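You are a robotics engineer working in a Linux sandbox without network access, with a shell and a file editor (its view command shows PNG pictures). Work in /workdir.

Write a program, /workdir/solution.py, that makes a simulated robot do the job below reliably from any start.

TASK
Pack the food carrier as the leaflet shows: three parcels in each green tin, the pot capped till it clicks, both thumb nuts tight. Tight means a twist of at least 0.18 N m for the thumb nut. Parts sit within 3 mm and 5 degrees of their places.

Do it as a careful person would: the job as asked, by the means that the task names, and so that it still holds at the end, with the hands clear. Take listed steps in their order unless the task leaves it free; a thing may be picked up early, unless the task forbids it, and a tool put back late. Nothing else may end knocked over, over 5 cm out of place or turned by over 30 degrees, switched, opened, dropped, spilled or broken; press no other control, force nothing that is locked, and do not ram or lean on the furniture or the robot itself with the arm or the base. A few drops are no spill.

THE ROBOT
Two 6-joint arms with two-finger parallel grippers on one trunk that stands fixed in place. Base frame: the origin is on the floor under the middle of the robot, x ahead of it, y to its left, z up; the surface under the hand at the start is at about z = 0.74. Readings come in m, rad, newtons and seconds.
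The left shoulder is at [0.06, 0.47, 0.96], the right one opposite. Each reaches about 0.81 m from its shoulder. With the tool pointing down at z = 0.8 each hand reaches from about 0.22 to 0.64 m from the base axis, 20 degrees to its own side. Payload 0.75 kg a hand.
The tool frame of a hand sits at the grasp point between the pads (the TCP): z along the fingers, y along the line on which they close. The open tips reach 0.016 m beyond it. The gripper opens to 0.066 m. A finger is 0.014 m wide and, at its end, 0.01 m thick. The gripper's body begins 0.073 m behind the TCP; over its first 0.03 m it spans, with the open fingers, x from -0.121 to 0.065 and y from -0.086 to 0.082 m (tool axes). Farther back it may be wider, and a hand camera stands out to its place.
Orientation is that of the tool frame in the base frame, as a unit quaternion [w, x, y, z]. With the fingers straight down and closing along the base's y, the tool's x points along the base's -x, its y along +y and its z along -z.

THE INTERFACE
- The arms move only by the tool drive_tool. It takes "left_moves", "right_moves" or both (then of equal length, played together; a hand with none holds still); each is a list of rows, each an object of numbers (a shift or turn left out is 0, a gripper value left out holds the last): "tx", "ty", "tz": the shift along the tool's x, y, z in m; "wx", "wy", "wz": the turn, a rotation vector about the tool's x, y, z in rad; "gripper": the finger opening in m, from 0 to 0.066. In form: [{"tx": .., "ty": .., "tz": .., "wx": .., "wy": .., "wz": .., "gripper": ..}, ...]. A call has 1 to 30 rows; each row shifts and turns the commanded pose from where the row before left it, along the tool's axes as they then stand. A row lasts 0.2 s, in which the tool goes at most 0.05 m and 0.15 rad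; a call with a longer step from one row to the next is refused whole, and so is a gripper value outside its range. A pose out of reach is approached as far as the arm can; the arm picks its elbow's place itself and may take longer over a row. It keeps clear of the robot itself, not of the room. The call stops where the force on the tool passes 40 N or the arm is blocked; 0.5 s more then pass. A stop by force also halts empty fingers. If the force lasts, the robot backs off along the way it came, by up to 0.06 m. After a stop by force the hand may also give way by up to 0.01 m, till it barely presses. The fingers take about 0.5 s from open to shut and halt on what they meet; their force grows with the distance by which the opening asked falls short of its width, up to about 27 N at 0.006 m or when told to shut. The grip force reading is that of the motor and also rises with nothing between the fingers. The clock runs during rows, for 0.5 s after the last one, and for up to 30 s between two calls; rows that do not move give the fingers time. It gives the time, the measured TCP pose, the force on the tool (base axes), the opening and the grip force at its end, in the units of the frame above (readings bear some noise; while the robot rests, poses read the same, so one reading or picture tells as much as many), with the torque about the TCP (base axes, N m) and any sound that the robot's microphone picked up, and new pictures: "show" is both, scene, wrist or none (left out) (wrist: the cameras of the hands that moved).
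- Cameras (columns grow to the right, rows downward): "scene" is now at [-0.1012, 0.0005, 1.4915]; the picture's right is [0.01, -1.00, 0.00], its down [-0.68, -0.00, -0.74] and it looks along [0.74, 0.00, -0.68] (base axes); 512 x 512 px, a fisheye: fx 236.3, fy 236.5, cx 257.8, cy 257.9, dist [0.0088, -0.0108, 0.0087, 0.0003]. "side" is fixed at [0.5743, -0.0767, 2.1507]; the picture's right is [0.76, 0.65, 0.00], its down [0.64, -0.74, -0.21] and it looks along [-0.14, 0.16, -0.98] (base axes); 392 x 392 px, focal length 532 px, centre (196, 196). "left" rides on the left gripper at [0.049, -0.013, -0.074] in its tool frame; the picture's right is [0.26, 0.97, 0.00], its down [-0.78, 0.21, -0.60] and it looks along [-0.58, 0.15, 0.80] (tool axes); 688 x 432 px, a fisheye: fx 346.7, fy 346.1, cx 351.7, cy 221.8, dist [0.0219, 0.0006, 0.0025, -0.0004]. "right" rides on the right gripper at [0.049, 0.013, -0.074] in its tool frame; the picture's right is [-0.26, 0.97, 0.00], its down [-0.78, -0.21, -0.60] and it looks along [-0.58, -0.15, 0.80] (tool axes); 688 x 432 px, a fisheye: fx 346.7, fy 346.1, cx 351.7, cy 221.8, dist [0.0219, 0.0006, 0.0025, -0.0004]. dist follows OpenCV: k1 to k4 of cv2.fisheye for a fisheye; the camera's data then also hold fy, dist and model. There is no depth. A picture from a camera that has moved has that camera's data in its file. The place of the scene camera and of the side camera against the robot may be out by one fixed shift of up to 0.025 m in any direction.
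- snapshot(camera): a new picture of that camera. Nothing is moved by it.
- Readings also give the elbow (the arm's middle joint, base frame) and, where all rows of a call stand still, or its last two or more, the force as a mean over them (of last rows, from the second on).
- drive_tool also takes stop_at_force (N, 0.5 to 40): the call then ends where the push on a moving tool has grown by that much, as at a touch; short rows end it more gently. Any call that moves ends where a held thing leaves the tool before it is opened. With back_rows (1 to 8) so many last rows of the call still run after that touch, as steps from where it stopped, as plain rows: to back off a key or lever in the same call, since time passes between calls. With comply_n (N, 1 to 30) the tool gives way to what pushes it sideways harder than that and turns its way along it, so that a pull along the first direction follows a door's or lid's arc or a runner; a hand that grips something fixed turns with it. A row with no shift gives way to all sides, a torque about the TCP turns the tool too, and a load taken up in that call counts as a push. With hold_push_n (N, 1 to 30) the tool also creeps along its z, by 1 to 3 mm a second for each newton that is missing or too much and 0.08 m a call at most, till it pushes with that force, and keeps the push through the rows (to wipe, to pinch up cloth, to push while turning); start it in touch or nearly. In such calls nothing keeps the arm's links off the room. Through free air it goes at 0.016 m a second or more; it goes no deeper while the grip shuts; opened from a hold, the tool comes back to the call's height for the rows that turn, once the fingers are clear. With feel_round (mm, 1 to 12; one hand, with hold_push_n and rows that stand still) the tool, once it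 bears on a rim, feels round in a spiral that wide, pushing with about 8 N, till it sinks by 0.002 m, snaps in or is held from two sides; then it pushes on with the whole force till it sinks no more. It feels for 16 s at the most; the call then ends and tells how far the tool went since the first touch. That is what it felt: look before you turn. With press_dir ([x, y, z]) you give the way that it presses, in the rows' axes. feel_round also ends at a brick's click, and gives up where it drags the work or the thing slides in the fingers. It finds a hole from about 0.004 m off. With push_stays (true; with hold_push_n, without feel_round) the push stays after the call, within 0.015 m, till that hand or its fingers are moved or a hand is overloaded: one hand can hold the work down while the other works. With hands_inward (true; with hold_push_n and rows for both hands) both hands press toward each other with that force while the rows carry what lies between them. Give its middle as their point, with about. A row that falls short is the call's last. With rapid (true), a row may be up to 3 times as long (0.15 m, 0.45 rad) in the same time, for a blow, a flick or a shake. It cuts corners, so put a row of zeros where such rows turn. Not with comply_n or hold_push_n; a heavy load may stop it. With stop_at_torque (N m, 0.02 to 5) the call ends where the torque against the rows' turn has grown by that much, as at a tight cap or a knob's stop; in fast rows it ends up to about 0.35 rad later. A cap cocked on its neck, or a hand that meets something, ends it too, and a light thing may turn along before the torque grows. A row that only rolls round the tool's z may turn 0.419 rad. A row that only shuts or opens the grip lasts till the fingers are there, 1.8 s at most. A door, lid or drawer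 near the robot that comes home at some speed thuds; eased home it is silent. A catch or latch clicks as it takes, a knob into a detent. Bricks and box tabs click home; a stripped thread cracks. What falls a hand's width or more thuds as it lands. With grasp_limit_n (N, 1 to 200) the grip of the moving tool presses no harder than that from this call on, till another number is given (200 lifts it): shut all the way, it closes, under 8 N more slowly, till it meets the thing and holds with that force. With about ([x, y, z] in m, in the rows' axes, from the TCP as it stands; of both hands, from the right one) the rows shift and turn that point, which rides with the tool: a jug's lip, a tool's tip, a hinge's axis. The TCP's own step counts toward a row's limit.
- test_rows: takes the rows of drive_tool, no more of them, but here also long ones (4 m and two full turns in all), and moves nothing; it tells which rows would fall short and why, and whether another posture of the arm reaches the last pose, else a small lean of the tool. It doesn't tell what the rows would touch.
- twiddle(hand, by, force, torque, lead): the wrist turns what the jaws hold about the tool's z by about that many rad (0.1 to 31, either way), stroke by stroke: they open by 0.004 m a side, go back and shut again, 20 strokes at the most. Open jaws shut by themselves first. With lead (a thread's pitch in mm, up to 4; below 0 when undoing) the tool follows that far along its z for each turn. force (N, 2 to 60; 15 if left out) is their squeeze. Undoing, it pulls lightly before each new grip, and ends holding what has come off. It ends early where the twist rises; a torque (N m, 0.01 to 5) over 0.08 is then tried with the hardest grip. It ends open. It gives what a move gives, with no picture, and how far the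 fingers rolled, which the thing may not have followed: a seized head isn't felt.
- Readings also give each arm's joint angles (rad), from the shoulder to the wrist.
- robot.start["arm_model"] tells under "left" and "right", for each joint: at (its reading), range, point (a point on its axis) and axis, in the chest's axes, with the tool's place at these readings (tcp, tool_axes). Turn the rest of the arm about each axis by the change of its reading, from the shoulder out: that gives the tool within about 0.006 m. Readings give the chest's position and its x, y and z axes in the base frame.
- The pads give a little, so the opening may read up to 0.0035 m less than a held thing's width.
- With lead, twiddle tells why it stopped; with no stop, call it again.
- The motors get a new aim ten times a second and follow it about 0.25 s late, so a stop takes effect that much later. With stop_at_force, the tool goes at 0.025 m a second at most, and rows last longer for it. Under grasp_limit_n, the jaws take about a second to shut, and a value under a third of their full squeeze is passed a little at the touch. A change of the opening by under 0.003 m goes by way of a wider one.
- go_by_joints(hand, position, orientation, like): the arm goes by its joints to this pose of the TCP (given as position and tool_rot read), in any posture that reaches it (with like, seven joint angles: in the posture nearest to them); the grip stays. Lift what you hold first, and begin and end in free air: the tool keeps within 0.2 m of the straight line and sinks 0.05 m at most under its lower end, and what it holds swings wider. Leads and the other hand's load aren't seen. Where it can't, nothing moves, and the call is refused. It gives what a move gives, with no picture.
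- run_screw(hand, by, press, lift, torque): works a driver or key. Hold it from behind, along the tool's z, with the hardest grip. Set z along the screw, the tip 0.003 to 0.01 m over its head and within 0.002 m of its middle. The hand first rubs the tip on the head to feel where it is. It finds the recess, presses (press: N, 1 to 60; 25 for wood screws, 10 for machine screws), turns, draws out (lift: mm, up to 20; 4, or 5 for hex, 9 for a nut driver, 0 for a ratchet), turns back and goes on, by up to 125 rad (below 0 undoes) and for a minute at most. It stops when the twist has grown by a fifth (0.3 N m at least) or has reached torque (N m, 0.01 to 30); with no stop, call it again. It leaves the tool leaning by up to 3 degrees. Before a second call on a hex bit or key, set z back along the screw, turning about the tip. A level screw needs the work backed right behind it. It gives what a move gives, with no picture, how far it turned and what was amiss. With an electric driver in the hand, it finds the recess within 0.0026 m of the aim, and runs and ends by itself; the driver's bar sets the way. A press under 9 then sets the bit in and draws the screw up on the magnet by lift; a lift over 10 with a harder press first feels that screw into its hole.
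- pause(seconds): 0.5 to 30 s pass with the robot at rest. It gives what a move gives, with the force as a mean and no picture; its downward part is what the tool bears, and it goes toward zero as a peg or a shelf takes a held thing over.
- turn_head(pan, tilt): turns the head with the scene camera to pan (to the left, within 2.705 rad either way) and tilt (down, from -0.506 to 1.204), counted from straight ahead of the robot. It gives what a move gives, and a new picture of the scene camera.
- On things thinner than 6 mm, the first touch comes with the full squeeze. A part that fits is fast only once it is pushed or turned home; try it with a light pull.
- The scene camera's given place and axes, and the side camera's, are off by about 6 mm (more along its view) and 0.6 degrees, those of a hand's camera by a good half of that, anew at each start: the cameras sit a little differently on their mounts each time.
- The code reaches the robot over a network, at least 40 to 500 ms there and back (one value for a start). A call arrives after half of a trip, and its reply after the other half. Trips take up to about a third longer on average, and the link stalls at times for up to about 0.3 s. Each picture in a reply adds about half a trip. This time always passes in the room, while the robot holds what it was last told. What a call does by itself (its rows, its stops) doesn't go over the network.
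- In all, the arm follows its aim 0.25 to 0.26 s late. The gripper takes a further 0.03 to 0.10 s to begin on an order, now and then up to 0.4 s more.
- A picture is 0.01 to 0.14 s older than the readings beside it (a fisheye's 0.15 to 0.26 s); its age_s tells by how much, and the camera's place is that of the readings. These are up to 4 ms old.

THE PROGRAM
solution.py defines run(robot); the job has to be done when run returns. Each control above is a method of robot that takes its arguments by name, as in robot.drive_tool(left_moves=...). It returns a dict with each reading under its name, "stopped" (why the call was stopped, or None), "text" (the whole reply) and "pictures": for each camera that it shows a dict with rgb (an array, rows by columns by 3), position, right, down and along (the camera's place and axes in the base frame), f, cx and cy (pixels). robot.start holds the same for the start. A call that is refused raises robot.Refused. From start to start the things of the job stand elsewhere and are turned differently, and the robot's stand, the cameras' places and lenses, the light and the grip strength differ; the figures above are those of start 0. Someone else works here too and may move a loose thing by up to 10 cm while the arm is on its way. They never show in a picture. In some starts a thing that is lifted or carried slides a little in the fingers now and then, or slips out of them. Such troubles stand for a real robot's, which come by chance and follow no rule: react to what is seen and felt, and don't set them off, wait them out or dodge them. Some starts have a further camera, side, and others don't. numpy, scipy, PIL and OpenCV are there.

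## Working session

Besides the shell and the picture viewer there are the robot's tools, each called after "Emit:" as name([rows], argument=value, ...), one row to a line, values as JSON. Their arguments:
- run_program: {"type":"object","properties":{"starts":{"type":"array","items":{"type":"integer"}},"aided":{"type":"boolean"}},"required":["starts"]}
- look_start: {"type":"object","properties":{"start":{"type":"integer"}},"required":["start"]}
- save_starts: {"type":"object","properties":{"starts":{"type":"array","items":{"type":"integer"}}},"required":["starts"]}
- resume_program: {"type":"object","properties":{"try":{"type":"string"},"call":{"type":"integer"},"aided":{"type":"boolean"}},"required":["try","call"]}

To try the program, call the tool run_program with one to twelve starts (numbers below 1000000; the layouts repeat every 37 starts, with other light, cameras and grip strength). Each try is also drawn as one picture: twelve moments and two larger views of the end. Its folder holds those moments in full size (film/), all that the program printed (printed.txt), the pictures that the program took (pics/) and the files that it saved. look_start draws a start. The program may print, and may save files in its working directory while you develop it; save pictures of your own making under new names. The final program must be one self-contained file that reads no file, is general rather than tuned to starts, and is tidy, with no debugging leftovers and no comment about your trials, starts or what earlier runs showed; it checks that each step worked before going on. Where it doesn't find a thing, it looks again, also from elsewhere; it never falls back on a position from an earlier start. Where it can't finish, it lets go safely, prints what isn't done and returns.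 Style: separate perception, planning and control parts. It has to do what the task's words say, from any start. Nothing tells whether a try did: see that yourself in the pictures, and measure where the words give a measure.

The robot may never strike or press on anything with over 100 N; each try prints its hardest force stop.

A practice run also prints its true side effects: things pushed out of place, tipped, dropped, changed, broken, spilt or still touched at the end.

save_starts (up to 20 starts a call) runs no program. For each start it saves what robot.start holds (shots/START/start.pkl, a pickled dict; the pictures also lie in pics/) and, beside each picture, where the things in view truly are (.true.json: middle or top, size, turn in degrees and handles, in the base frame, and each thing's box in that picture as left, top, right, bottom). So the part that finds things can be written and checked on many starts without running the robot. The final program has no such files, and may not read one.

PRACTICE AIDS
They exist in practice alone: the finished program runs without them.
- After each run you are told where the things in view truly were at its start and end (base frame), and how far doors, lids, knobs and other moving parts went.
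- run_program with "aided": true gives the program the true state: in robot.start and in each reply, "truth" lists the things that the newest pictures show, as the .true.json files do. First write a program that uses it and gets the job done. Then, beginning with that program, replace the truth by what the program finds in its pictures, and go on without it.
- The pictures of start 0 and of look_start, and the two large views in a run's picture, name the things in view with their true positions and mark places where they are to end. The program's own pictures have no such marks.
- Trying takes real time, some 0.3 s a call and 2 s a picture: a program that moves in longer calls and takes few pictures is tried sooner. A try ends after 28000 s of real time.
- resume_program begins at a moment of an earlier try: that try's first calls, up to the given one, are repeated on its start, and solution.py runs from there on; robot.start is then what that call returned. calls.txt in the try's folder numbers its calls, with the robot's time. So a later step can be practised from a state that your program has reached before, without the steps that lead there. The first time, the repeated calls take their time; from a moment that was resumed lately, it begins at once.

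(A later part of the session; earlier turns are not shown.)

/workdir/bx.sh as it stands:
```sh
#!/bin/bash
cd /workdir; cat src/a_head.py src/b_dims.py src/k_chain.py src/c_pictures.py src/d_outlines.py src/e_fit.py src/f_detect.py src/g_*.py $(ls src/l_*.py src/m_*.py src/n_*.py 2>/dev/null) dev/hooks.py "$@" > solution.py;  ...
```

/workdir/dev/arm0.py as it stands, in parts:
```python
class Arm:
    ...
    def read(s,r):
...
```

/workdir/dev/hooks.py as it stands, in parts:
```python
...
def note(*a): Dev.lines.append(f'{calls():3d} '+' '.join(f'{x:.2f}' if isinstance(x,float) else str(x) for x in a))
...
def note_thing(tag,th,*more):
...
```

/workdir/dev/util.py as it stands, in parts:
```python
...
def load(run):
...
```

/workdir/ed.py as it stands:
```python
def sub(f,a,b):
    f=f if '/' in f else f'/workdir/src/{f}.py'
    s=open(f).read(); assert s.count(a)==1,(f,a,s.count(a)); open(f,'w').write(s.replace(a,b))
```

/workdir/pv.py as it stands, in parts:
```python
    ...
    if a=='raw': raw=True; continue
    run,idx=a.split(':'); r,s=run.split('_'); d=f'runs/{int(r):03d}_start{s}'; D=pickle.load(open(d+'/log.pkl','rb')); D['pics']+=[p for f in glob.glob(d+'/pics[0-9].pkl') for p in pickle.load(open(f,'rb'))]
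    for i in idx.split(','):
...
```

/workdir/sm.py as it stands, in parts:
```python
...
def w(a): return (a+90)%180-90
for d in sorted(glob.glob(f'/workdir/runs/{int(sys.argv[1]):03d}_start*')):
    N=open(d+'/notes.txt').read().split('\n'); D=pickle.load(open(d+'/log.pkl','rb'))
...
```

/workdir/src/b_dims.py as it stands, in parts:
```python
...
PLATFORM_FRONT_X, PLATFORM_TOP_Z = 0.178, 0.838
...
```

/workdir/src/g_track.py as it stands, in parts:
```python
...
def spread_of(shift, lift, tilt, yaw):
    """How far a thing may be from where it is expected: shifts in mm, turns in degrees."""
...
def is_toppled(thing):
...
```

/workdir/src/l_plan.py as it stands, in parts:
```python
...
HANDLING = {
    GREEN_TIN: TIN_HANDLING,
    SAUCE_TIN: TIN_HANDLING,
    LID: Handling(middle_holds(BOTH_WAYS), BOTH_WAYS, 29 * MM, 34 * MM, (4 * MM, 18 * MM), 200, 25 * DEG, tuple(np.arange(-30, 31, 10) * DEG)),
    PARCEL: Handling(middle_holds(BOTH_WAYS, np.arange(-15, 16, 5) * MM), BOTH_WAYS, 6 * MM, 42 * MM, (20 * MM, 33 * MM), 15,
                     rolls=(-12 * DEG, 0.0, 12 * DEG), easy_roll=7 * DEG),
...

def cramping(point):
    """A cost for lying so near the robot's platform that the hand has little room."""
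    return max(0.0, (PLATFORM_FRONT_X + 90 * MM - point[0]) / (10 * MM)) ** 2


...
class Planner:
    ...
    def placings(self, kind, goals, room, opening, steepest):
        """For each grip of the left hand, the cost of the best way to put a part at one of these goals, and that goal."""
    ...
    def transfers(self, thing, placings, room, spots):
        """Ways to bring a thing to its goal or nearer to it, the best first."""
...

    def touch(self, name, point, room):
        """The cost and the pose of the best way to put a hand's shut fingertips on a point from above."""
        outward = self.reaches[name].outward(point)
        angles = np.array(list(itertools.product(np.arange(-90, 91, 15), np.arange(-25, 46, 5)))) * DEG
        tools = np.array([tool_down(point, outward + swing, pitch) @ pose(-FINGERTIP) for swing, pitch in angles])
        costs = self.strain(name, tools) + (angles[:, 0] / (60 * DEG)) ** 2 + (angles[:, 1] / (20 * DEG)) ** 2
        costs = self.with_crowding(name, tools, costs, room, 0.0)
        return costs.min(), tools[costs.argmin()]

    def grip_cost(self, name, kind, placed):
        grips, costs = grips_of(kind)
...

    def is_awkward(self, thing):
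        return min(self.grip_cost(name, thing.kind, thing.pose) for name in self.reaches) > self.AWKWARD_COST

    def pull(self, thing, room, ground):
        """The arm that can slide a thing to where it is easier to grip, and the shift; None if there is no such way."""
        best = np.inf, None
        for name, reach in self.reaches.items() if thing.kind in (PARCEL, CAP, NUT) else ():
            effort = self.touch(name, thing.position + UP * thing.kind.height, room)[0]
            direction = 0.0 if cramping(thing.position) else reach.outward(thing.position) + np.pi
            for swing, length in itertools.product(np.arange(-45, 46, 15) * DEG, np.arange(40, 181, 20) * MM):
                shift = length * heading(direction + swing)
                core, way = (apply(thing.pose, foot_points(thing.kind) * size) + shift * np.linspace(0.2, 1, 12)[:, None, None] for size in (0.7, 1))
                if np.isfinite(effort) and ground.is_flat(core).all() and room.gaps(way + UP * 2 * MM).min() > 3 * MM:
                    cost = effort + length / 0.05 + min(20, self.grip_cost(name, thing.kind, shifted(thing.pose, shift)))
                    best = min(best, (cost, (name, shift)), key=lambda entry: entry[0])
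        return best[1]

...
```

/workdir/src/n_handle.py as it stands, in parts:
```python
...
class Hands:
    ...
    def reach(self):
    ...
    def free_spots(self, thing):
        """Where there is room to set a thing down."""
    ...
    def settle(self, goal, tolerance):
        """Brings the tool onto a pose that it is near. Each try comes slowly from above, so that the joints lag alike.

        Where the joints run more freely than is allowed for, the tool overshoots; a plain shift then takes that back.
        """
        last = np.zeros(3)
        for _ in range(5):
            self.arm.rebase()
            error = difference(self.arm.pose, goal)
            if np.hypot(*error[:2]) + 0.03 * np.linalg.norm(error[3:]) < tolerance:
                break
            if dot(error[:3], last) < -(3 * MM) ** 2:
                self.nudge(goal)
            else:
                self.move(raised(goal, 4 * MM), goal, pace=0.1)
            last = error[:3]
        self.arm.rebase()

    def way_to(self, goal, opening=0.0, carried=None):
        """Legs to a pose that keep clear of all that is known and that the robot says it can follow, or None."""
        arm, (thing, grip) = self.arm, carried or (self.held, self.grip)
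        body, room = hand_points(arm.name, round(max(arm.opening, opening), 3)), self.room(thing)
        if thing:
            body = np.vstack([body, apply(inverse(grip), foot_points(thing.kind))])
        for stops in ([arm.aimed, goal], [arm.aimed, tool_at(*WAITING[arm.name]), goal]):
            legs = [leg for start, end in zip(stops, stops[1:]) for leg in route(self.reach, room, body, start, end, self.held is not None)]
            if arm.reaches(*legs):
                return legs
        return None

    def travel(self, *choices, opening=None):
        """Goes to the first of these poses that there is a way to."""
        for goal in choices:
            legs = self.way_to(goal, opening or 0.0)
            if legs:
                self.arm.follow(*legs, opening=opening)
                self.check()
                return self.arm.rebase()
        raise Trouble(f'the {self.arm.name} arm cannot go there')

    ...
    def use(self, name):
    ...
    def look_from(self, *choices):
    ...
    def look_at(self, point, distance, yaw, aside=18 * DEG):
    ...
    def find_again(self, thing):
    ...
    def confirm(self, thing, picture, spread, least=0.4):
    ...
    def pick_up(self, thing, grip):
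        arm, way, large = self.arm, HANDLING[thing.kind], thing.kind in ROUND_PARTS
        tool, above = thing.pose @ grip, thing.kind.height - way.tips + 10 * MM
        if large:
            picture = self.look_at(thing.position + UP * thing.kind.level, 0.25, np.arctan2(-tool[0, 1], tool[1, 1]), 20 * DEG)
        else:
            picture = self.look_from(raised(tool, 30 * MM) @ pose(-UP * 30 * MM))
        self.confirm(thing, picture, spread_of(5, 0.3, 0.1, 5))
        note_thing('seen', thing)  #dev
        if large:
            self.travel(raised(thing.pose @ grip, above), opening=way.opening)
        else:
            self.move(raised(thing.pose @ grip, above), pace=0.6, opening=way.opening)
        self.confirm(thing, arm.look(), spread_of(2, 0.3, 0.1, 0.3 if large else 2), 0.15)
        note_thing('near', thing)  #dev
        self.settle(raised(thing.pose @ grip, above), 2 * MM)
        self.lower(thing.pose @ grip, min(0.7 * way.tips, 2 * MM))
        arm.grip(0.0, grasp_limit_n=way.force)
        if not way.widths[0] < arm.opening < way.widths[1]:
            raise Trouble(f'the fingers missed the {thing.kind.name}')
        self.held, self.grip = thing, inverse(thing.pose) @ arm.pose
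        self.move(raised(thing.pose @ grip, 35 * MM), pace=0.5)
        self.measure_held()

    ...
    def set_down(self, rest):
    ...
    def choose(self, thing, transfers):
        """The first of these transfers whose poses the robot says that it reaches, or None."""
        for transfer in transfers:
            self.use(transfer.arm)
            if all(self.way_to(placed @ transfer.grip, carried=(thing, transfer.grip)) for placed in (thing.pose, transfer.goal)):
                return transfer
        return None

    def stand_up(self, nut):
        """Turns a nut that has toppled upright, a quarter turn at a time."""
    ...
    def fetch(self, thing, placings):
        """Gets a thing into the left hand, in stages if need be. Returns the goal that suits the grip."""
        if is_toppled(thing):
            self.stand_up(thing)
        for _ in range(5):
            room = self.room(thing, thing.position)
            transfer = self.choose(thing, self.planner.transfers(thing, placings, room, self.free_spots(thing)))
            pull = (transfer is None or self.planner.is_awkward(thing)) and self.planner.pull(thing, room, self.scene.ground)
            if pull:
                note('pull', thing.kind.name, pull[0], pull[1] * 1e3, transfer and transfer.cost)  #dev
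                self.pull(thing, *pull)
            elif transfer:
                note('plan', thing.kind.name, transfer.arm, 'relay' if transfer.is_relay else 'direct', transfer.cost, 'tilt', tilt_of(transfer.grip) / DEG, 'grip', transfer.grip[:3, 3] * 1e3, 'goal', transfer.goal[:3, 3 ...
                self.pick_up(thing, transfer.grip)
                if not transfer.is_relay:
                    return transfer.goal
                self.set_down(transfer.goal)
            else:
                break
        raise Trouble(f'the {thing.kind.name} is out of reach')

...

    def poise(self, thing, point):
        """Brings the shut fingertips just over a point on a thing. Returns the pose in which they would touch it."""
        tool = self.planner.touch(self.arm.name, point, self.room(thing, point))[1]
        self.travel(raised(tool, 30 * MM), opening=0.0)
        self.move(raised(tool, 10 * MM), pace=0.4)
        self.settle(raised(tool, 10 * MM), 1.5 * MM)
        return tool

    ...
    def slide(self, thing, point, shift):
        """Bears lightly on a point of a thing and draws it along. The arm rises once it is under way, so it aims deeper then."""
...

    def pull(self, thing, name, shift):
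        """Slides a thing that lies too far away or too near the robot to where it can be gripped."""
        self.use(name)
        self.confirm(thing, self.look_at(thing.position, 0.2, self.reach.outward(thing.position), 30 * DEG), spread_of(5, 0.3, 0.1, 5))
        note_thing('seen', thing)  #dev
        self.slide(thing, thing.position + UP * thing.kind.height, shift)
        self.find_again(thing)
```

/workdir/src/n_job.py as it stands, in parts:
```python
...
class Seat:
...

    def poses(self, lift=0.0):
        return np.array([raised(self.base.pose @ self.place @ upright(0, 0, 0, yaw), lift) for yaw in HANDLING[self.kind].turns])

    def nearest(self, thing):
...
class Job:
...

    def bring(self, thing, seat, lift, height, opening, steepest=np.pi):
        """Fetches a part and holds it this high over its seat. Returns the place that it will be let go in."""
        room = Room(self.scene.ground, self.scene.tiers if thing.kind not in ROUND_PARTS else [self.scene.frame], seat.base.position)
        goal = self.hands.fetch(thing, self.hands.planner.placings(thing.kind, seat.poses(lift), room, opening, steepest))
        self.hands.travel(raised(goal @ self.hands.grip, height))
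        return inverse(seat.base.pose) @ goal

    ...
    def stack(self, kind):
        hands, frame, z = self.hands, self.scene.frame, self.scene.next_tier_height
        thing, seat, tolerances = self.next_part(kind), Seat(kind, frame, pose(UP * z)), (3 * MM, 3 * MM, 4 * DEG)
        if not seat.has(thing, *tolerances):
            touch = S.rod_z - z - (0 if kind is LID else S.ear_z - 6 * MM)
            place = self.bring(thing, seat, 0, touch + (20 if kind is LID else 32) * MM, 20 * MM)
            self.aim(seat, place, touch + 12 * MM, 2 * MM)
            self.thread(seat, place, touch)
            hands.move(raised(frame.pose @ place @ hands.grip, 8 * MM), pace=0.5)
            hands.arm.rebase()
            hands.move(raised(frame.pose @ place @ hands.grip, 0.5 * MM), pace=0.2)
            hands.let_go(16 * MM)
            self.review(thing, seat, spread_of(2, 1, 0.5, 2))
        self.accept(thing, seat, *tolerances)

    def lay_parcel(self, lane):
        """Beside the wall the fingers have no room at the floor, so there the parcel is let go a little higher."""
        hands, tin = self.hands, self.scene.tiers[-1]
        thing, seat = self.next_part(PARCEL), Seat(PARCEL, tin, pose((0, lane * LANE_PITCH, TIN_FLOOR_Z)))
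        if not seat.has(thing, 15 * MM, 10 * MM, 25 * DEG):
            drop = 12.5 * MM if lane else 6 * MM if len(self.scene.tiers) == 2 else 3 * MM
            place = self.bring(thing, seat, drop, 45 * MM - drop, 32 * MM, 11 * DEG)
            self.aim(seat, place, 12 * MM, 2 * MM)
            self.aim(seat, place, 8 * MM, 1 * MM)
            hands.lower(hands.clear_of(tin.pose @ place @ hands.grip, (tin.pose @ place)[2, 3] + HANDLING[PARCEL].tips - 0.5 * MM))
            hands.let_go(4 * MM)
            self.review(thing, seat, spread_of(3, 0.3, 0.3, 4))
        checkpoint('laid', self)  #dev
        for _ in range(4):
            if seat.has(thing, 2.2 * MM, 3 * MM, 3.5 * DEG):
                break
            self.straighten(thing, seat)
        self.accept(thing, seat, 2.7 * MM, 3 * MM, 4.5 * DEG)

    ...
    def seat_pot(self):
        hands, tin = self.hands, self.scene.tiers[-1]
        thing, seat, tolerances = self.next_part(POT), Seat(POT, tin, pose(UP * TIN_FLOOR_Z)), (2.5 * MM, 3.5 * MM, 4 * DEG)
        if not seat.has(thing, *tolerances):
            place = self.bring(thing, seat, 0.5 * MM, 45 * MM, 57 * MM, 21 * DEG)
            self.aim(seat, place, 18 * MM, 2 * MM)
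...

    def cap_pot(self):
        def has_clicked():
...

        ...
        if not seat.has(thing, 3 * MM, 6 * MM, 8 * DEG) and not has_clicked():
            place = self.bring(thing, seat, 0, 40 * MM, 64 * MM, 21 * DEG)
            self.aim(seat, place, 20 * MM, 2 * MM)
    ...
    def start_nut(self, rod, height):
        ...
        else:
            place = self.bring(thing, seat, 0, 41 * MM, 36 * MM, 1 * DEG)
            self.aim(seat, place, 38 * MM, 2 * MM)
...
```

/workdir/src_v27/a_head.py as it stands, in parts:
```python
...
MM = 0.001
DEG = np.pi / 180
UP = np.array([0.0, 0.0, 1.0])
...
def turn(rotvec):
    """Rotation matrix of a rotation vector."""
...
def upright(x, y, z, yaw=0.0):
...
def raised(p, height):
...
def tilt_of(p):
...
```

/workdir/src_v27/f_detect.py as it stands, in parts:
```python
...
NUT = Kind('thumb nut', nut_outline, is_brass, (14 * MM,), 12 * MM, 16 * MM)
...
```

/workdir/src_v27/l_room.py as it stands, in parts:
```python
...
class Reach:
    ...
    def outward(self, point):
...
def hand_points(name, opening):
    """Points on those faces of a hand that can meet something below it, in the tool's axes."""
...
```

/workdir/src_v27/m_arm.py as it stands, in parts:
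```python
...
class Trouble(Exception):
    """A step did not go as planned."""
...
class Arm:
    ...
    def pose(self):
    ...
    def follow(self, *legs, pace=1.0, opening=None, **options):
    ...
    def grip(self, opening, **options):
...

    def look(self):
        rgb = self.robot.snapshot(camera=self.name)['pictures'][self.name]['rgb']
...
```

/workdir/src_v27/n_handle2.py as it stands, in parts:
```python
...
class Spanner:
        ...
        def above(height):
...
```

```bash
cd /workdir; grep -h " pull thumb\| pull cap\| pull pot" runs/02[4-9]*/notes.txt | head; python3 - <<'E'
from ed import sub
sub('m_arm','''    def look(self):''','''    def open_to(self, opening):
        if abs(self.opening - opening) > 1.5 * MM:
            self.grip(opening)

    def look(self):''')
sub('n_handle','''    def way_to(self, goal, opening=0.0, carried=None):
        """Legs to a pose that keep clear of all that is known and that the robot says it can follow, or None."""
        arm, (thing, grip) = self.arm, carried or (self.held, self.grip)
        body, room = hand_points(arm.name, round(max(arm.opening, opening), 3)), self.room(thing)
''','''    def way_to(self, goal, opening=None, carried=None):
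        """Legs to a pose that keep clear of all that is known and that the robot says it can follow, or None.

        The robot judges by the fingers as they stand, so these are set first.
        """
        arm, (thing, grip) = self.arm, carried or (self.held, self.grip)
        if opening is not None:
            arm.open_to(opening)
        body, room = hand_points(arm.name, round(arm.opening, 3)), self.room(thing)
''')
sub('n_handle','''            legs = self.way_to(goal, opening or 0.0)
            if legs:
                self.arm.follow(*legs, opening=opening)
''','''            legs = self.way_to(goal, opening)
            if legs:
                self.arm.follow(*legs)
''')
sub('n_handle','''            picture = self.look_from(raised(tool, 30 * MM) @ pose(-UP * 30 * MM))''','''            picture = self.look_from(*(raised(tool, height * MM) @ pose(-UP * 30 * MM) for height in (30, 55, 80)))''')
sub('n_handle','''        for transfer in transfers:
            self.use(transfer.arm)
            if all(self.way_to(placed @ transfer.grip, carried=(thing, transfer.grip)) for placed in (thing.pose, transfer.goal)):
                return transfer
''','''        way = HANDLING[thing.kind]
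        for transfer in transfers:
            self.use(transfer.arm)
            ends = (thing.pose, way.opening), (transfer.goal, way.widths[1])
            if all(self.way_to(placed @ transfer.grip, opening, (thing, transfer.grip)) for placed, opening in ends):
                return transfer
''')
s=open('src/n_handle.py').read()
a=s.index('        if is_toppled(thing):\n            self.stand_up(thing)'); b=s.index("        raise Trouble(f'the {thing.kind.name} is out of reach')")
s=s[:a]+'''        for _ in range(5):
            if is_toppled(thing):
                self.stand_up(thing)
            if self.planner.is_awkward(thing) and self.pull(thing):
                continue
            transfer = self.choose(thing, self.planner.transfers(thing, placings, self.room(thing, thing.position), self.free_spots(thing)))
            if transfer:
                note('plan', thing.kind.name, transfer.arm, 'relay' if transfer.is_relay else 'direct', transfer.cost, 'tilt', tilt_of(transfer.grip) / DEG, 'grip', transfer.grip[:3, 3] * 1e3, 'goal', transfer.goal[:3, 3] * 1e3)  #dev
                self.pick_up(thing, transfer.grip)
                if not transfer.is_relay:
                    return transfer.goal
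                self.set_down(transfer.goal)
            elif not self.pull(thing):
                break
'''+s[b:]
a=s.index('    def poise(self'); b=s.index('        self.travel(raised(tool, 30 * MM), opening=0.0)')
s=s[:a]+'''    def touch_on(self, thing, point):
        """The best pose in which the shut fingertips touch a point on a thing and can press on, or None."""
        tools = self.planner.touches(self.arm.name, point, self.room(thing, point))[1]
        return next((tool for tool in tools if self.way_to(raised(tool, -10 * MM), 0.0)), None)

    def poise(self, thing, point):
        """Brings the shut fingertips just over a point on a thing. Returns the pose in which they would touch it."""
        tool = self.touch_on(thing, point)
        if tool is None:
            raise Trouble(f'the fingertips cannot get at the {thing.kind.name}')
'''+s[b:]
a=s.index('    def pull(self')
s=s[:a]+'''    def pull(self, thing):
        """Slides a thing that lies too far away or too near the robot to where it can be gripped. Returns whether there was a way to."""
        name, shift = self.planner.pull(thing, self.room(thing, thing.position), self.scene.ground)
        if name is None:
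            return False
        self.use(name)
        if self.touch_on(thing, top_of(thing)) is None:
            return False
        note('pull', thing.kind.name, name, shift * 1e3)  #dev
        self.confirm(thing, self.look_at(thing.position, 0.2, self.reach.outward(thing.position), 30 * DEG), spread_of(5, 0.3, 0.1, 5))
        note_thing('seen', thing)  #dev
        self.slide(thing, top_of(thing), shift)
        self.find_again(thing)
        return True
'''
open('src/n_handle.py','w').write(s)
sub('l_plan','''    def touch(self, name, point, room):
        """The cost and the pose of the best way to put a hand's shut fingertips on a point from above."""''','''    def touches(self, name, point, room):
        """The least cost of putting a hand's shut fingertips on a point from above, and a few poses for that, the best first."""''')
sub('l_plan','''        return costs.min(), tools[costs.argmin()]

    def grip_cost''','''        return costs.min(), [tools[k] for k in np.argsort(costs)[:40:5] if np.isfinite(costs[k])]

    def grip_cost''')
sub('l_plan','''    def is_awkward(self, thing):
        return min(''','''    def is_awkward(self, thing):
        """Whether a thing had better be slid elsewhere before it is gripped. A nut is apt to topple at that."""
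        return thing.kind is not NUT and min(''')
sub('l_plan','''and the shift; None if there is no such way."""
        best = np.inf, None
''','''and the shift; both None if there is no such way."""
        best = np.inf, (None, None)
''')
sub('l_plan','''self.touch(name, thing.position + UP * thing.kind.height, room)[0]''','''self.touches(name, top_of(thing), room)[0]''')
sub('l_plan','''def cramping(point):''','''def top_of(thing):
    return thing.position + UP * thing.kind.height


def cramping(point):''')
# lean for the lane beside the platform
sub('n_job','''    def poses(self, lift=0.0):
        return np.array([raised(self.base.pose @ self.place @ upright(0, 0, 0, yaw), lift) for yaw in HANDLING[self.kind].turns])
''','''    def poses(self, lift=0.0, lean=0.0):
        """The poses of a part in this place, or lifted over it and leaning about its length."""
        held = self.base.pose @ self.place @ pose(UP * lift, turn((lean, 0, 0)))
        return np.array([held @ upright(0, 0, 0, yaw) for yaw in HANDLING[self.kind].turns])
''')
sub('n_job','''    def bring(self, thing, seat, lift, height, opening, steepest=np.pi):
        """Fetches a part and holds it this high over its seat. Returns the place that it will be let go in."""
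''','''    def bring(self, thing, seat, goals, height, opening, steepest=np.pi):
        """Fetches a part and holds it this high over one of these goals. Returns that goal's place on the seat's base."""
''')
sub('n_job','placings(thing.kind, seat.poses(lift), room','placings(thing.kind, goals, room')
sub('n_job','self.bring(thing, seat, 0, touch +','self.bring(thing, seat, seat.poses(), touch +')
sub('n_job','self.bring(thing, seat, 0.5 * MM, 45','self.bring(thing, seat, seat.poses(0.5 * MM), 45')
sub('n_job','self.bring(thing, seat, 0, 40','self.bring(thing, seat, seat.poses(), 40')
sub('n_job','self.bring(thing, seat, 0, 41','self.bring(thing, seat, seat.poses(), 41')
sub('n_job','''        """Beside the wall the fingers have no room at the floor, so there the parcel is let go a little higher."""
''','''        """Beside the wall the fingers have no room at the floor, so there the parcel is let go a little higher.

        In a lane that lies close under the robot's platform the hand leans away from that.
        """
''')
sub('n_job','''            place = self.bring(thing, seat, drop, 45 * MM - drop, 32 * MM, 11 * DEG)''','''            x, _, z = seat.poses()[0, :3, 3]
            lean = lane * 15 * DEG if x < PLATFORM_FRONT_X + 60 * MM and z < PLATFORM_TOP_Z - 65 * MM else 0.0
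            place = self.bring(thing, seat, seat.poses(drop, lean), 45 * MM - drop, 32 * MM, 11 * DEG)''')
E
grep -n "opening" src/m_arm.py; grep -n "opening=" src/n_*.py | cut -c1-170
```

```text
35:        self.opening, self.squeeze = reply[f'{self.name}_grip_width'], reply[f'{self.name}_finger_force']
115:    def follow(self, *legs, pace=1.0, opening=None, **options):
118:        if opening is not None:
119:            rows[0]['gripper'] = opening
147:    def grip(self, opening, **options):
148:        self._drive([{'gripper': opening}, {}], **options)
150:    def open_to(self, opening):
151:        if abs(self.opening - opening) > 1.5 * MM:
152:            self.grip(opening)
156:        picture = Picture(self.camera, rgb, self.joints, self.opening)
src/n_handle.py:103:    def way_to(self, goal, opening=None, carried=None):
src/n_handle.py:120:    def travel(self, *choices, opening=None):
src/n_handle.py:141:        self.travel(*choices, opening=WIDEST_OPENING)
src/n_handle.py:231:            self.travel(raised(thing.pose @ grip, above), opening=way.opening)
src/n_handle.py:233:            self.move(raised(thing.pose @ grip, above), pace=0.6, opening=way.opening)
src/n_handle.py:333:        self.travel(raised(tool, 30 * MM), opening=0.0)
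src/n_handle2.py:34:        self.hands.travel(above(25 * MM), opening=38 * MM)
```

```bash
cd /workdir; python3 - <<'E'
from ed import sub
sub('n_handle','''        for _ in range(5):
            if is_toppled(thing):
                self.stand_up(thing)
            if self.planner.is_awkward(thing) and self.pull(thing):''','''        for stage in range(6):
            if is_toppled(thing):
                self.stand_up(thing)
            if stage < 2 and self.planner.is_awkward(thing) and self.pull(thing):''')
E
./bx.sh
```

```text
(no output)
```

Emit:
run_program(starts=[225,241,223,252,257,248], aided=true)

```text
start 225: the program ran to its end; ended at 1926 s after 895 calls; force stops 0; side effects: none; picture: runs/033_start225/film.png
truly, at the start (base frame, m): carrier frame middle [0.258, 0.284, 0.809], turned -85.0 degrees; ribbed tin middle [0.282, 0.504, 0.759], turned -96.0 degrees; steamed leaf parcel middle [0.218, 0.088, 0.753], turned -87.0 degrees; steamed leaf parcel middle [0.278, 0.087, 0.753], turned -94.0 degrees; steamed leaf parcel middle [0.338, 0.087, 0.753], turned -88.0 degrees; ribbed tin middle [0.495, 0.557, 0.759], turned -25.0 degrees; steamed leaf parcel middle [0.569, -0.108, 0.749], turned 34.0 degrees; steamed leaf parcel middle [0.295, 0.001, 0.753], turned -36.0 degrees; steamed leaf parcel middle [0.277, -0.094, 0.749], turned -33.0 degrees; sauce tin middle [0.461, 0.332, 0.759], turned 92.0 degrees; chilli paste pot middle [0.267, -0.263, 0.753], turned -135.0 degrees; carrier lid middle [0.465, 0.056, 0.762], turned -94.0 degrees; pot cap middle [0.42, -0.156, 0.745], turned -152.0 degrees; thumb nut middle [0.453, -0.231, 0.748], turned 7.0 degrees; thumb nut middle [0.64, -0.061, 0.748], turned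 112.0 degrees; parcel tray middle [0.278, 0.04, 0.745], turned -90.0 degrees
truly, at the end (base frame, m): carrier frame middle [0.254, 0.284, 0.809], turned -87.0 degrees; ribbed tin middle [0.254, 0.284, 0.766], turned -87.0 degrees; steamed leaf parcel middle [0.289, 0.286, 0.798], turned -87.0 degrees; steamed leaf parcel middle [0.254, 0.283, 0.76], turned -87.0 degrees; steamed leaf parcel middle [0.289, 0.285, 0.76], turned -87.0 degrees; ribbed tin middle [0.255, 0.285, 0.804], turned 93.0 degrees; steamed leaf parcel middle [0.221, 0.282, 0.798], turned 93.0 degrees; steamed leaf parcel middle [0.219, 0.282, 0.76], turned -88.0 degrees; steamed leaf parcel middle [0.256, 0.284, 0.798], turned -88.0 degrees; sauce tin middle [0.254, 0.284, 0.842], turned -87.0 degrees; carrier lid middle [0.254, 0.285, 0.883], turned 93.0 degrees; pot cap middle [0.254, 0.284, 0.851], turned 175.0 degrees; thumb nut middle [0.25, 0.363, 0.874], turned -152.0 degrees; thumb nut middle [0.258, 0.205, 0.874], turned 83.0 degrees; press cradle middle [0.3, -0.39, 0.748], turned -90.0 degrees; press leg middle [0.454, -0.375, 0.79], turned -90.0 degrees
The carrier is packed: the cap has clicked and both thumb nuts are tight.

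start 241: the program ran to its end; ended at 1737 s after 930 calls; force stops 0; side effects: none; picture: runs/033_start241/film.png
truly, at the start (base frame, m): carrier frame middle [0.258, 0.231, 0.809], turned -90.0 degrees; ribbed tin middle [0.279, 0.512, 0.759], turned -90.0 degrees; steamed leaf parcel middle [0.23, 0.04, 0.753], turned -92.0 degrees; steamed leaf parcel middle [0.29, 0.035, 0.753], turned -99.0 degrees; steamed leaf parcel middle [0.569, -0.181, 0.749], turned 152.0 degrees; ribbed tin middle [0.511, 0.507, 0.759], turned 49.0 degrees; steamed leaf parcel middle [0.222, -0.054, 0.753], turned -98.0 degrees; steamed leaf parcel middle [0.341, -0.066, 0.753], turned 95.0 degrees; steamed leaf parcel middle [0.462, -0.193, 0.749], turned 75.0 degrees; sauce tin middle [0.436, 0.238, 0.759], turned -85.0 degrees; chilli paste pot middle [0.229, -0.26, 0.753], turned -151.0 degrees; carrier lid middle [0.477, 0.025, 0.762], turned -95.0 degrees; pot cap middle [0.291, -0.175, 0.745], turned -15.0 degrees; thumb nut middle [0.486, -0.274, 0.748], turned -143.0 degrees; thumb nut middle [0.37, -0.183, 0.748], turned 114.0 degrees; parcel tray middle [0.286, -0.012, 0.745], turned -95.0 degrees
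truly, at the end (base frame, m): carrier frame middle [0.256, 0.234, 0.809], turned -89.0 degrees; ribbed tin middle [0.257, 0.234, 0.766], turned -89.0 degrees; steamed leaf parcel middle [0.29, 0.236, 0.798], turned -90.0 degrees; steamed leaf parcel middle [0.256, 0.235, 0.76], turned -89.0 degrees; steamed leaf parcel middle [0.256, 0.233, 0.798], turned -89.0 degrees; ribbed tin middle [0.255, 0.235, 0.804], turned 91.0 degrees; steamed leaf parcel middle [0.22, 0.236, 0.798], turned -90.0 degrees; steamed leaf parcel middle [0.291, 0.234, 0.76], turned 91.0 degrees; sauce tin middle [0.256, 0.234, 0.842], turned -89.0 degrees; chilli paste pot middle [0.256, 0.234, 0.84], turned -21.0 degrees; carrier lid middle [0.257, 0.234, 0.883], turned 91.0 degrees; pot cap middle [0.256, 0.234, 0.851], turned -110.0 degrees; thumb nut middle [0.255, 0.313, 0.874], turned 99.0 degrees; thumb nut middle [0.257, 0.155, 0.874], turned 176.0 degrees; press leg middle [0.454, -0.425, 0.79], turned -90.0 degrees; press cradle middle [0.3, -0.44, 0.748], turned -90.0 degrees
The carrier is packed: the cap has clicked and both thumb nuts are tight.

start 223: the program ran to its end; ended at 1793 s after 926 calls; force stops 0; side effects: none; picture: runs/033_start223/film.png
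truly, at the start (base frame, m): carrier frame middle [0.27, 0.296, 0.809], turned -98.0 degrees; ribbed tin middle [0.274, 0.513, 0.759], turned -99.0 degrees; steamed leaf parcel middle [0.226, 0.088, 0.753], turned -84.0 degrees; steamed leaf parcel middle [0.286, 0.091, 0.753], turned -91.0 degrees; steamed leaf parcel middle [0.335, 0.073, 0.753], turned -88.0 degrees; ribbed tin middle [0.48, 0.566, 0.759], turned -14.0 degrees; steamed leaf parcel middle [0.231, -0.006, 0.753], turned -90.0 degrees; steamed leaf parcel middle [0.291, -0.002, 0.753], turned -83.0 degrees; steamed leaf parcel middle [0.569, -0.091, 0.749], turned -132.0 degrees; sauce tin middle [0.443, 0.334, 0.759], turned -89.0 degrees; chilli paste pot middle [0.354, -0.235, 0.753], turned 172.0 degrees; carrier lid middle [0.479, 0.059, 0.762], turned -90.0 degrees; pot cap middle [0.317, -0.147, 0.745], turned -98.0 degrees; thumb nut middle [0.444, -0.081, 0.748], turned -121.0 degrees; thumb nut middle [0.518, -0.171, 0.748], turned -75.0 degrees; parcel tray middle [0.288, 0.044, 0.745], turned -87.0 degrees
truly, at the end (base frame, m): carrier frame middle [0.265, 0.296, 0.809], turned -101.0 degrees; ribbed tin middle [0.266, 0.295, 0.766], turned -101.0 degrees; steamed leaf parcel middle [0.3, 0.289, 0.798], turned -101.0 degrees; steamed leaf parcel middle [0.265, 0.295, 0.76], turned 79.0 degrees; steamed leaf parcel middle [0.3, 0.289, 0.76], turned -100.0 degrees; ribbed tin middle [0.266, 0.295, 0.804], turned 79.0 degrees; steamed leaf parcel middle [0.233, 0.301, 0.798], turned -100.0 degrees; steamed leaf parcel middle [0.233, 0.302, 0.76], turned -102.0 degrees; steamed leaf parcel middle [0.266, 0.295, 0.798], turned 81.0 degrees; sauce tin middle [0.265, 0.296, 0.842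], turned -101.0 degrees; chilli paste pot middle [0.265, 0.297, 0.84], turned -153.0 degrees; carrier lid middle [0.266, 0.295, 0.883], turned 79.0 degrees; pot cap middle [0.265, 0.297, 0.851], turned 155.0 degrees; thumb nut middle [0.251, 0.218, 0.874], turned 82.0 degrees; thumb nut middle [0.28, 0.373, 0.874], turned -180.0 degrees; press leg middle [0.454, -0.375, 0.79], turned -90.0 degrees
The carrier is packed: the cap has clicked and both thumb nuts are tight.

start 252: the program ran to its end; ended at 1516 s after 921 calls; force stops 0; side effects: none; picture: runs/033_start252/film.png
truly, at the start (base frame, m): carrier frame middle [0.297, 0.274, 0.809], turned -99.0 degrees; ribbed tin middle [0.301, 0.518, 0.759], turned 93.0 degrees; steamed leaf parcel middle [0.314, 0.098, 0.753], turned 56.0 degrees; steamed leaf parcel middle [0.3, -0.139, 0.749], turned 99.0 degrees; steamed leaf parcel middle [0.443, -0.067, 0.749], turned 156.0 degrees; ribbed tin middle [0.507, 0.55, 0.759], turned 40.0 degrees; steamed leaf parcel middle [0.226, -0.02, 0.753], turned -88.0 degrees; steamed leaf parcel middle [0.333, -0.026, 0.753], turned -146.0 degrees; steamed leaf parcel middle [0.556, -0.102, 0.749], turned -127.0 degrees; sauce tin middle [0.464, 0.295, 0.759], turned -90.0 degrees; chilli paste pot middle [0.227, -0.182, 0.753], turned -98.0 degrees; carrier lid middle [0.466, 0.072, 0.762], turned -90.0 degrees; pot cap middle [0.413, -0.23, 0.745], turned -66.0 degrees; thumb nut middle [0.382, -0.148, 0.748], turned 79.0 degrees; thumb nut middle [0.492, -0.228, 0.748], turned 107.0 degrees; parcel tray middle [0.282, 0.032, 0.745], turned -85.0 degrees
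truly, at the end (base frame, m): carrier frame middle [0.294, 0.278, 0.809], turned -99.0 degrees; ribbed tin middle [0.293, 0.278, 0.766], turned 81.0 degrees; steamed leaf parcel middle [0.294, 0.278, 0.76], turned 81.0 degrees; steamed leaf parcel middle [0.294, 0.277, 0.798], turned -98.0 degrees; steamed leaf parcel middle [0.26, 0.283, 0.76], turned 81.0 degrees; ribbed tin middle [0.293, 0.278, 0.804], turned 81.0 degrees; steamed leaf parcel middle [0.259, 0.281, 0.798], turned -99.0 degrees; steamed leaf parcel middle [0.327, 0.273, 0.76], turned -99.0 degrees; steamed leaf parcel middle [0.327, 0.272, 0.798], turned 81.0 degrees; sauce tin middle [0.294, 0.278, 0.842], turned 81.0 degrees; chilli paste pot middle [0.295, 0.278, 0.84], turned 80.0 degrees; carrier lid middle [0.294, 0.278, 0.883], turned -99.0 degrees; pot cap middle [0.295, 0.278, 0.851], turned -112.0 degrees; thumb nut middle [0.282, 0.2, 0.874], turned -88.0 degrees; thumb nut middle [0.306, 0.356, 0.874], turned 77.0 degrees; press cradle middle [0.3, -0.39, 0.748], turned -90.0 degrees
The carrier is packed: the cap has clicked and both thumb nuts are tight.

start 257: the program ran to its end; ended at 1383 s after 852 calls; force stops 0; side effects: none; picture: runs/033_start257/film.png
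truly, at the start (base frame, m): carrier frame middle [0.271, 0.261, 0.809], turned -99.0 degrees; ribbed tin middle [0.292, 0.493, 0.759], turned -104.0 degrees; steamed leaf parcel middle [0.276, -0.035, 0.753], turned -89.0 degrees; steamed leaf parcel middle [0.271, 0.083, 0.753], turned 91.0 degrees; steamed leaf parcel middle [0.351, 0.061, 0.753], turned -95.0 degrees; ribbed tin middle [0.54, 0.515, 0.759], turned -101.0 degrees; steamed leaf parcel middle [0.221, -0.018, 0.753], turned -100.0 degrees; steamed leaf parcel middle [0.578, -0.25, 0.749], turned -22.0 degrees; steamed leaf parcel middle [0.416, -0.167, 0.749], turned -134.0 degrees; sauce tin middle [0.465, 0.287, 0.759], turned -87.0 degrees; chilli paste pot middle [0.425, -0.277, 0.753], turned 91.0 degrees; carrier lid middle [0.479, 0.026, 0.762], turned -90.0 degrees; pot cap middle [0.268, -0.234, 0.745], turned -139.0 degrees; thumb nut middle [0.584, -0.117, 0.748], turned 83.0 degrees; thumb nut middle [0.323, -0.148, 0.748], turned -31.0 degrees; parcel tray middle [0.286, 0.021, 0.745], turned -97.0 degrees
truly, at the end (base frame, m): carrier frame middle [0.266, 0.261, 0.809], turned -102.0 degrees; ribbed tin middle [0.267, 0.261, 0.766], turned -102.0 degrees; steamed leaf parcel middle [0.232, 0.269, 0.76], turned -101.0 degrees; steamed leaf parcel middle [0.266, 0.261, 0.76], turned 77.0 degrees; steamed leaf parcel middle [0.3, 0.254, 0.76], turned -101.0 degrees; ribbed tin middle [0.267, 0.261, 0.804], turned 78.0 degrees; steamed leaf parcel middle [0.301, 0.254, 0.798], turned -100.0 degrees; steamed leaf parcel middle [0.234, 0.268, 0.798], turned -102.0 degrees; steamed leaf parcel middle [0.268, 0.262, 0.798], turned 79.0 degrees; sauce tin middle [0.267, 0.261, 0.842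], turned 78.0 degrees; chilli paste pot middle [0.267, 0.26, 0.84], turned -30.0 degrees; carrier lid middle [0.267, 0.261, 0.883], turned 78.0 degrees; pot cap middle [0.267, 0.26, 0.851], turned 174.0 degrees; thumb nut middle [0.282, 0.338, 0.874], turned 33.0 degrees; thumb nut middle [0.25, 0.184, 0.874], turned 100.0 degrees; press leg middle [0.454, -0.425, 0.79], turned -90.0 degrees
The carrier is packed: the cap has clicked and both thumb nuts are tight.

start 248: the program ran to its end; ended at 1607 s after 910 calls; force stops 0; side effects: none; picture: runs/033_start248/film.png
truly, at the start (base frame, m): carrier frame middle [0.297, 0.254, 0.809], turned -81.0 degrees; ribbed tin middle [0.265, 0.47, 0.759], turned -81.0 degrees; steamed leaf parcel middle [0.228, 0.006, 0.753], turned -81.0 degrees; steamed leaf parcel middle [0.287, 0.013, 0.753], turned -88.0 degrees; steamed leaf parcel middle [0.45, -0.125, 0.749], turned -172.0 degrees; ribbed tin middle [0.521, 0.507, 0.759], turned -83.0 degrees; steamed leaf parcel middle [0.238, -0.087, 0.753], turned -87.0 degrees; steamed leaf parcel middle [0.349, 0.014, 0.753], turned 121.0 degrees; steamed leaf parcel middle [0.333, -0.086, 0.753], turned -25.0 degrees; sauce tin middle [0.464, 0.245, 0.759], turned -90.0 degrees; chilli paste pot middle [0.388, -0.211, 0.753], turned -97.0 degrees; carrier lid middle [0.486, 0.025, 0.762], turned -90.0 degrees; pot cap middle [0.408, -0.3, 0.745], turned 118.0 degrees; thumb nut middle [0.307, 0.107, 0.748], turned 88.0 degrees; thumb nut middle [0.471, -0.201, 0.748], turned 53.0 degrees; parcel tray middle [0.292, -0.034, 0.745], turned -84.0 degrees
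truly, at the end (base frame, m): carrier frame middle [0.296, 0.254, 0.809], turned -82.0 degrees; ribbed tin middle [0.295, 0.253, 0.766], turned -82.0 degrees; steamed leaf parcel middle [0.262, 0.249, 0.798], turned -83.0 degrees; steamed leaf parcel middle [0.296, 0.253, 0.76], turned -82.0 degrees; steamed leaf parcel middle [0.296, 0.254, 0.798], turned 97.0 degrees; ribbed tin middle [0.295, 0.254, 0.804], turned -82.0 degrees; steamed leaf parcel middle [0.33, 0.257, 0.798], turned -81.0 degrees; steamed leaf parcel middle [0.33, 0.257, 0.76], turned 98.0 degrees; steamed leaf parcel middle [0.261, 0.249, 0.76], turned 98.0 degrees; sauce tin middle [0.297, 0.254, 0.842], turned -82.0 degrees; chilli paste pot middle [0.297, 0.255, 0.84], turned 156.0 degrees; carrier lid middle [0.296, 0.254, 0.883], turned 98.0 degrees; pot cap middle [0.297, 0.255, 0.851], turned -9.0 degrees; thumb nut middle [0.307, 0.175, 0.874], turned -1.0 degrees; thumb nut middle [0.285, 0.332, 0.874], turned 7.0 degrees; press leg middle [0.454, -0.425, 0.79], turned -90.0 degrees
The carrier is packed: the cap has clicked and both thumb nuts are tight.
```

```bash
cd /workdir; ./sm.py 33; grep -c "test left\|test right" runs/033*/notes.txt; cp -r src src_v33
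```

```text
== 033_start223 927 calls; pulls 2 slides 3 rethread 0
    245 TROUBLE the parcel is not where it was
    frame moved 5mm -3deg; 1.0 0.8 1.4 0.8 1.5 0.0
== 033_start225 896 calls; pulls 1 slides 2 rethread 0
    frame moved 4mm -2deg; 1.0 0.8 0.2 1.3 1.5 1.4
== 033_start241 931 calls; pulls 2 slides 2 rethread 0
    frame moved 4mm 1deg; 1.4 1.2 1.2 0.4 2.2 1.6
== 033_start248 911 calls; pulls 2 slides 2 rethread 0
    frame moved 1mm -1deg; 1.0 0.9 1.1 1.7 1.0 1.9
== 033_start252 922 calls; pulls 1 slides 1 rethread 0
    126 TROUBLE the parcel is not where it was
    frame moved 5mm 0deg; 1.0 1.6 0.7 1.4 2.5 0.8
== 033_start257 853 calls; pulls 1 slides 1 rethread 0
    frame moved 5mm -3deg; 1.1 1.0 1.3 0.4 1.3 1.4
runs/033_start223/notes.txt:6
runs/033_start225/notes.txt:0
runs/033_start241/notes.txt:28
runs/033_start248/notes.txt:0
runs/033_start252/notes.txt:2
runs/033_start257/notes.txt:0
```

```bash
cd /workdir; cat > fm.py <<'E'
#!/usr/bin/env python3
# fm.py RUN: when the frame moved
import sys,glob,pickle,numpy as np
for d in sorted(glob.glob(f'/workdir/runs/{int(sys.argv[1]):03d}_start*')):
    D=pickle.load(open(d+'/log.pkl','rb')); last=None; o=[]
    steps={k:v[0] for k,v in D['saves'].items() if v[0].startswith('step')}
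    for i,(n,k,r) in enumerate(D['log']):
        f=[t for t in r.get('truth') or [] if t['name']=='carrier frame']
        if not f: continue
        c=np.r_[np.array(f[0]['centre'][:2])*1e3,f[0]['yaw']]
        if last is not None and (np.abs(c-last)[:2].max()>1.5 or abs((c-last)[2])>1.5):
            s=[v for kk,v in steps.items() if kk<=i][-1]; o.append(f'{s[5:]}@{i}:{np.round(c-last).astype(int)}'.replace('  ',' ')); last=c
        if last is None: last=c
    print(d[-8:],' '.join(o))
E
chmod +x fm.py; ./fm.py 33; ./fm.py 31;  ./fm.py 27
```

```text
start223 13@677:[-1 -2 -1] 15@754:[ 0 1 -2] 15@791:[-1 1 2] 16@850:[-2 -1 -1]
start225 13@663:[-1 -1 -2] 15@771:[-1 2 2] 16@842:[-2 -1 -2]
start241 15@785:[0 2 0] 15@822:[-1 2 1]
start248 13@653:[-1 -2 -1] 15@729:[ 2 1 -2] 15@768:[-1 2 1] 16@861:[-1 -2 1]
start252 13@691:[-2 -1 -2] 15@764:[1 2 0] 15@778:[-1 2 1] 15@802:[-1 1 2]
start257 13@605:[-2 -1 -2] 15@732:[-1 2 0] 16@784:[-2 -1 -1]
start223 7@286:[-2 -1 -1]
start225 
start231 15@766:[-2 1 1] 15@780:[-1 2 1] 15@793:[-1 2 0] 15@817:[0 1 2] 16@865:[-2 1 1]
start241 
start242 3@128:[ 3 -1 0] 13@562:[-2 -1 -1] 13@581:[ 0 -2 -1] 13@595:[-2 -1 -1] 15@893:[0 2 1] 15@913:[-2 2 1]
start243 15@753:[-1 2 1] 16@829:[-2 0 0]
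start246 7@316:[-2 -1 -2] 13@630:[-2 0 -1] 15@731:[0 2 1] 16@783:[-2 0 1]
start248 
start252 
start257 
start122 
start200 
start201 
start202 
start203 
start204 
start205 
start206 
start207 
start208 
start209 
start210 
```

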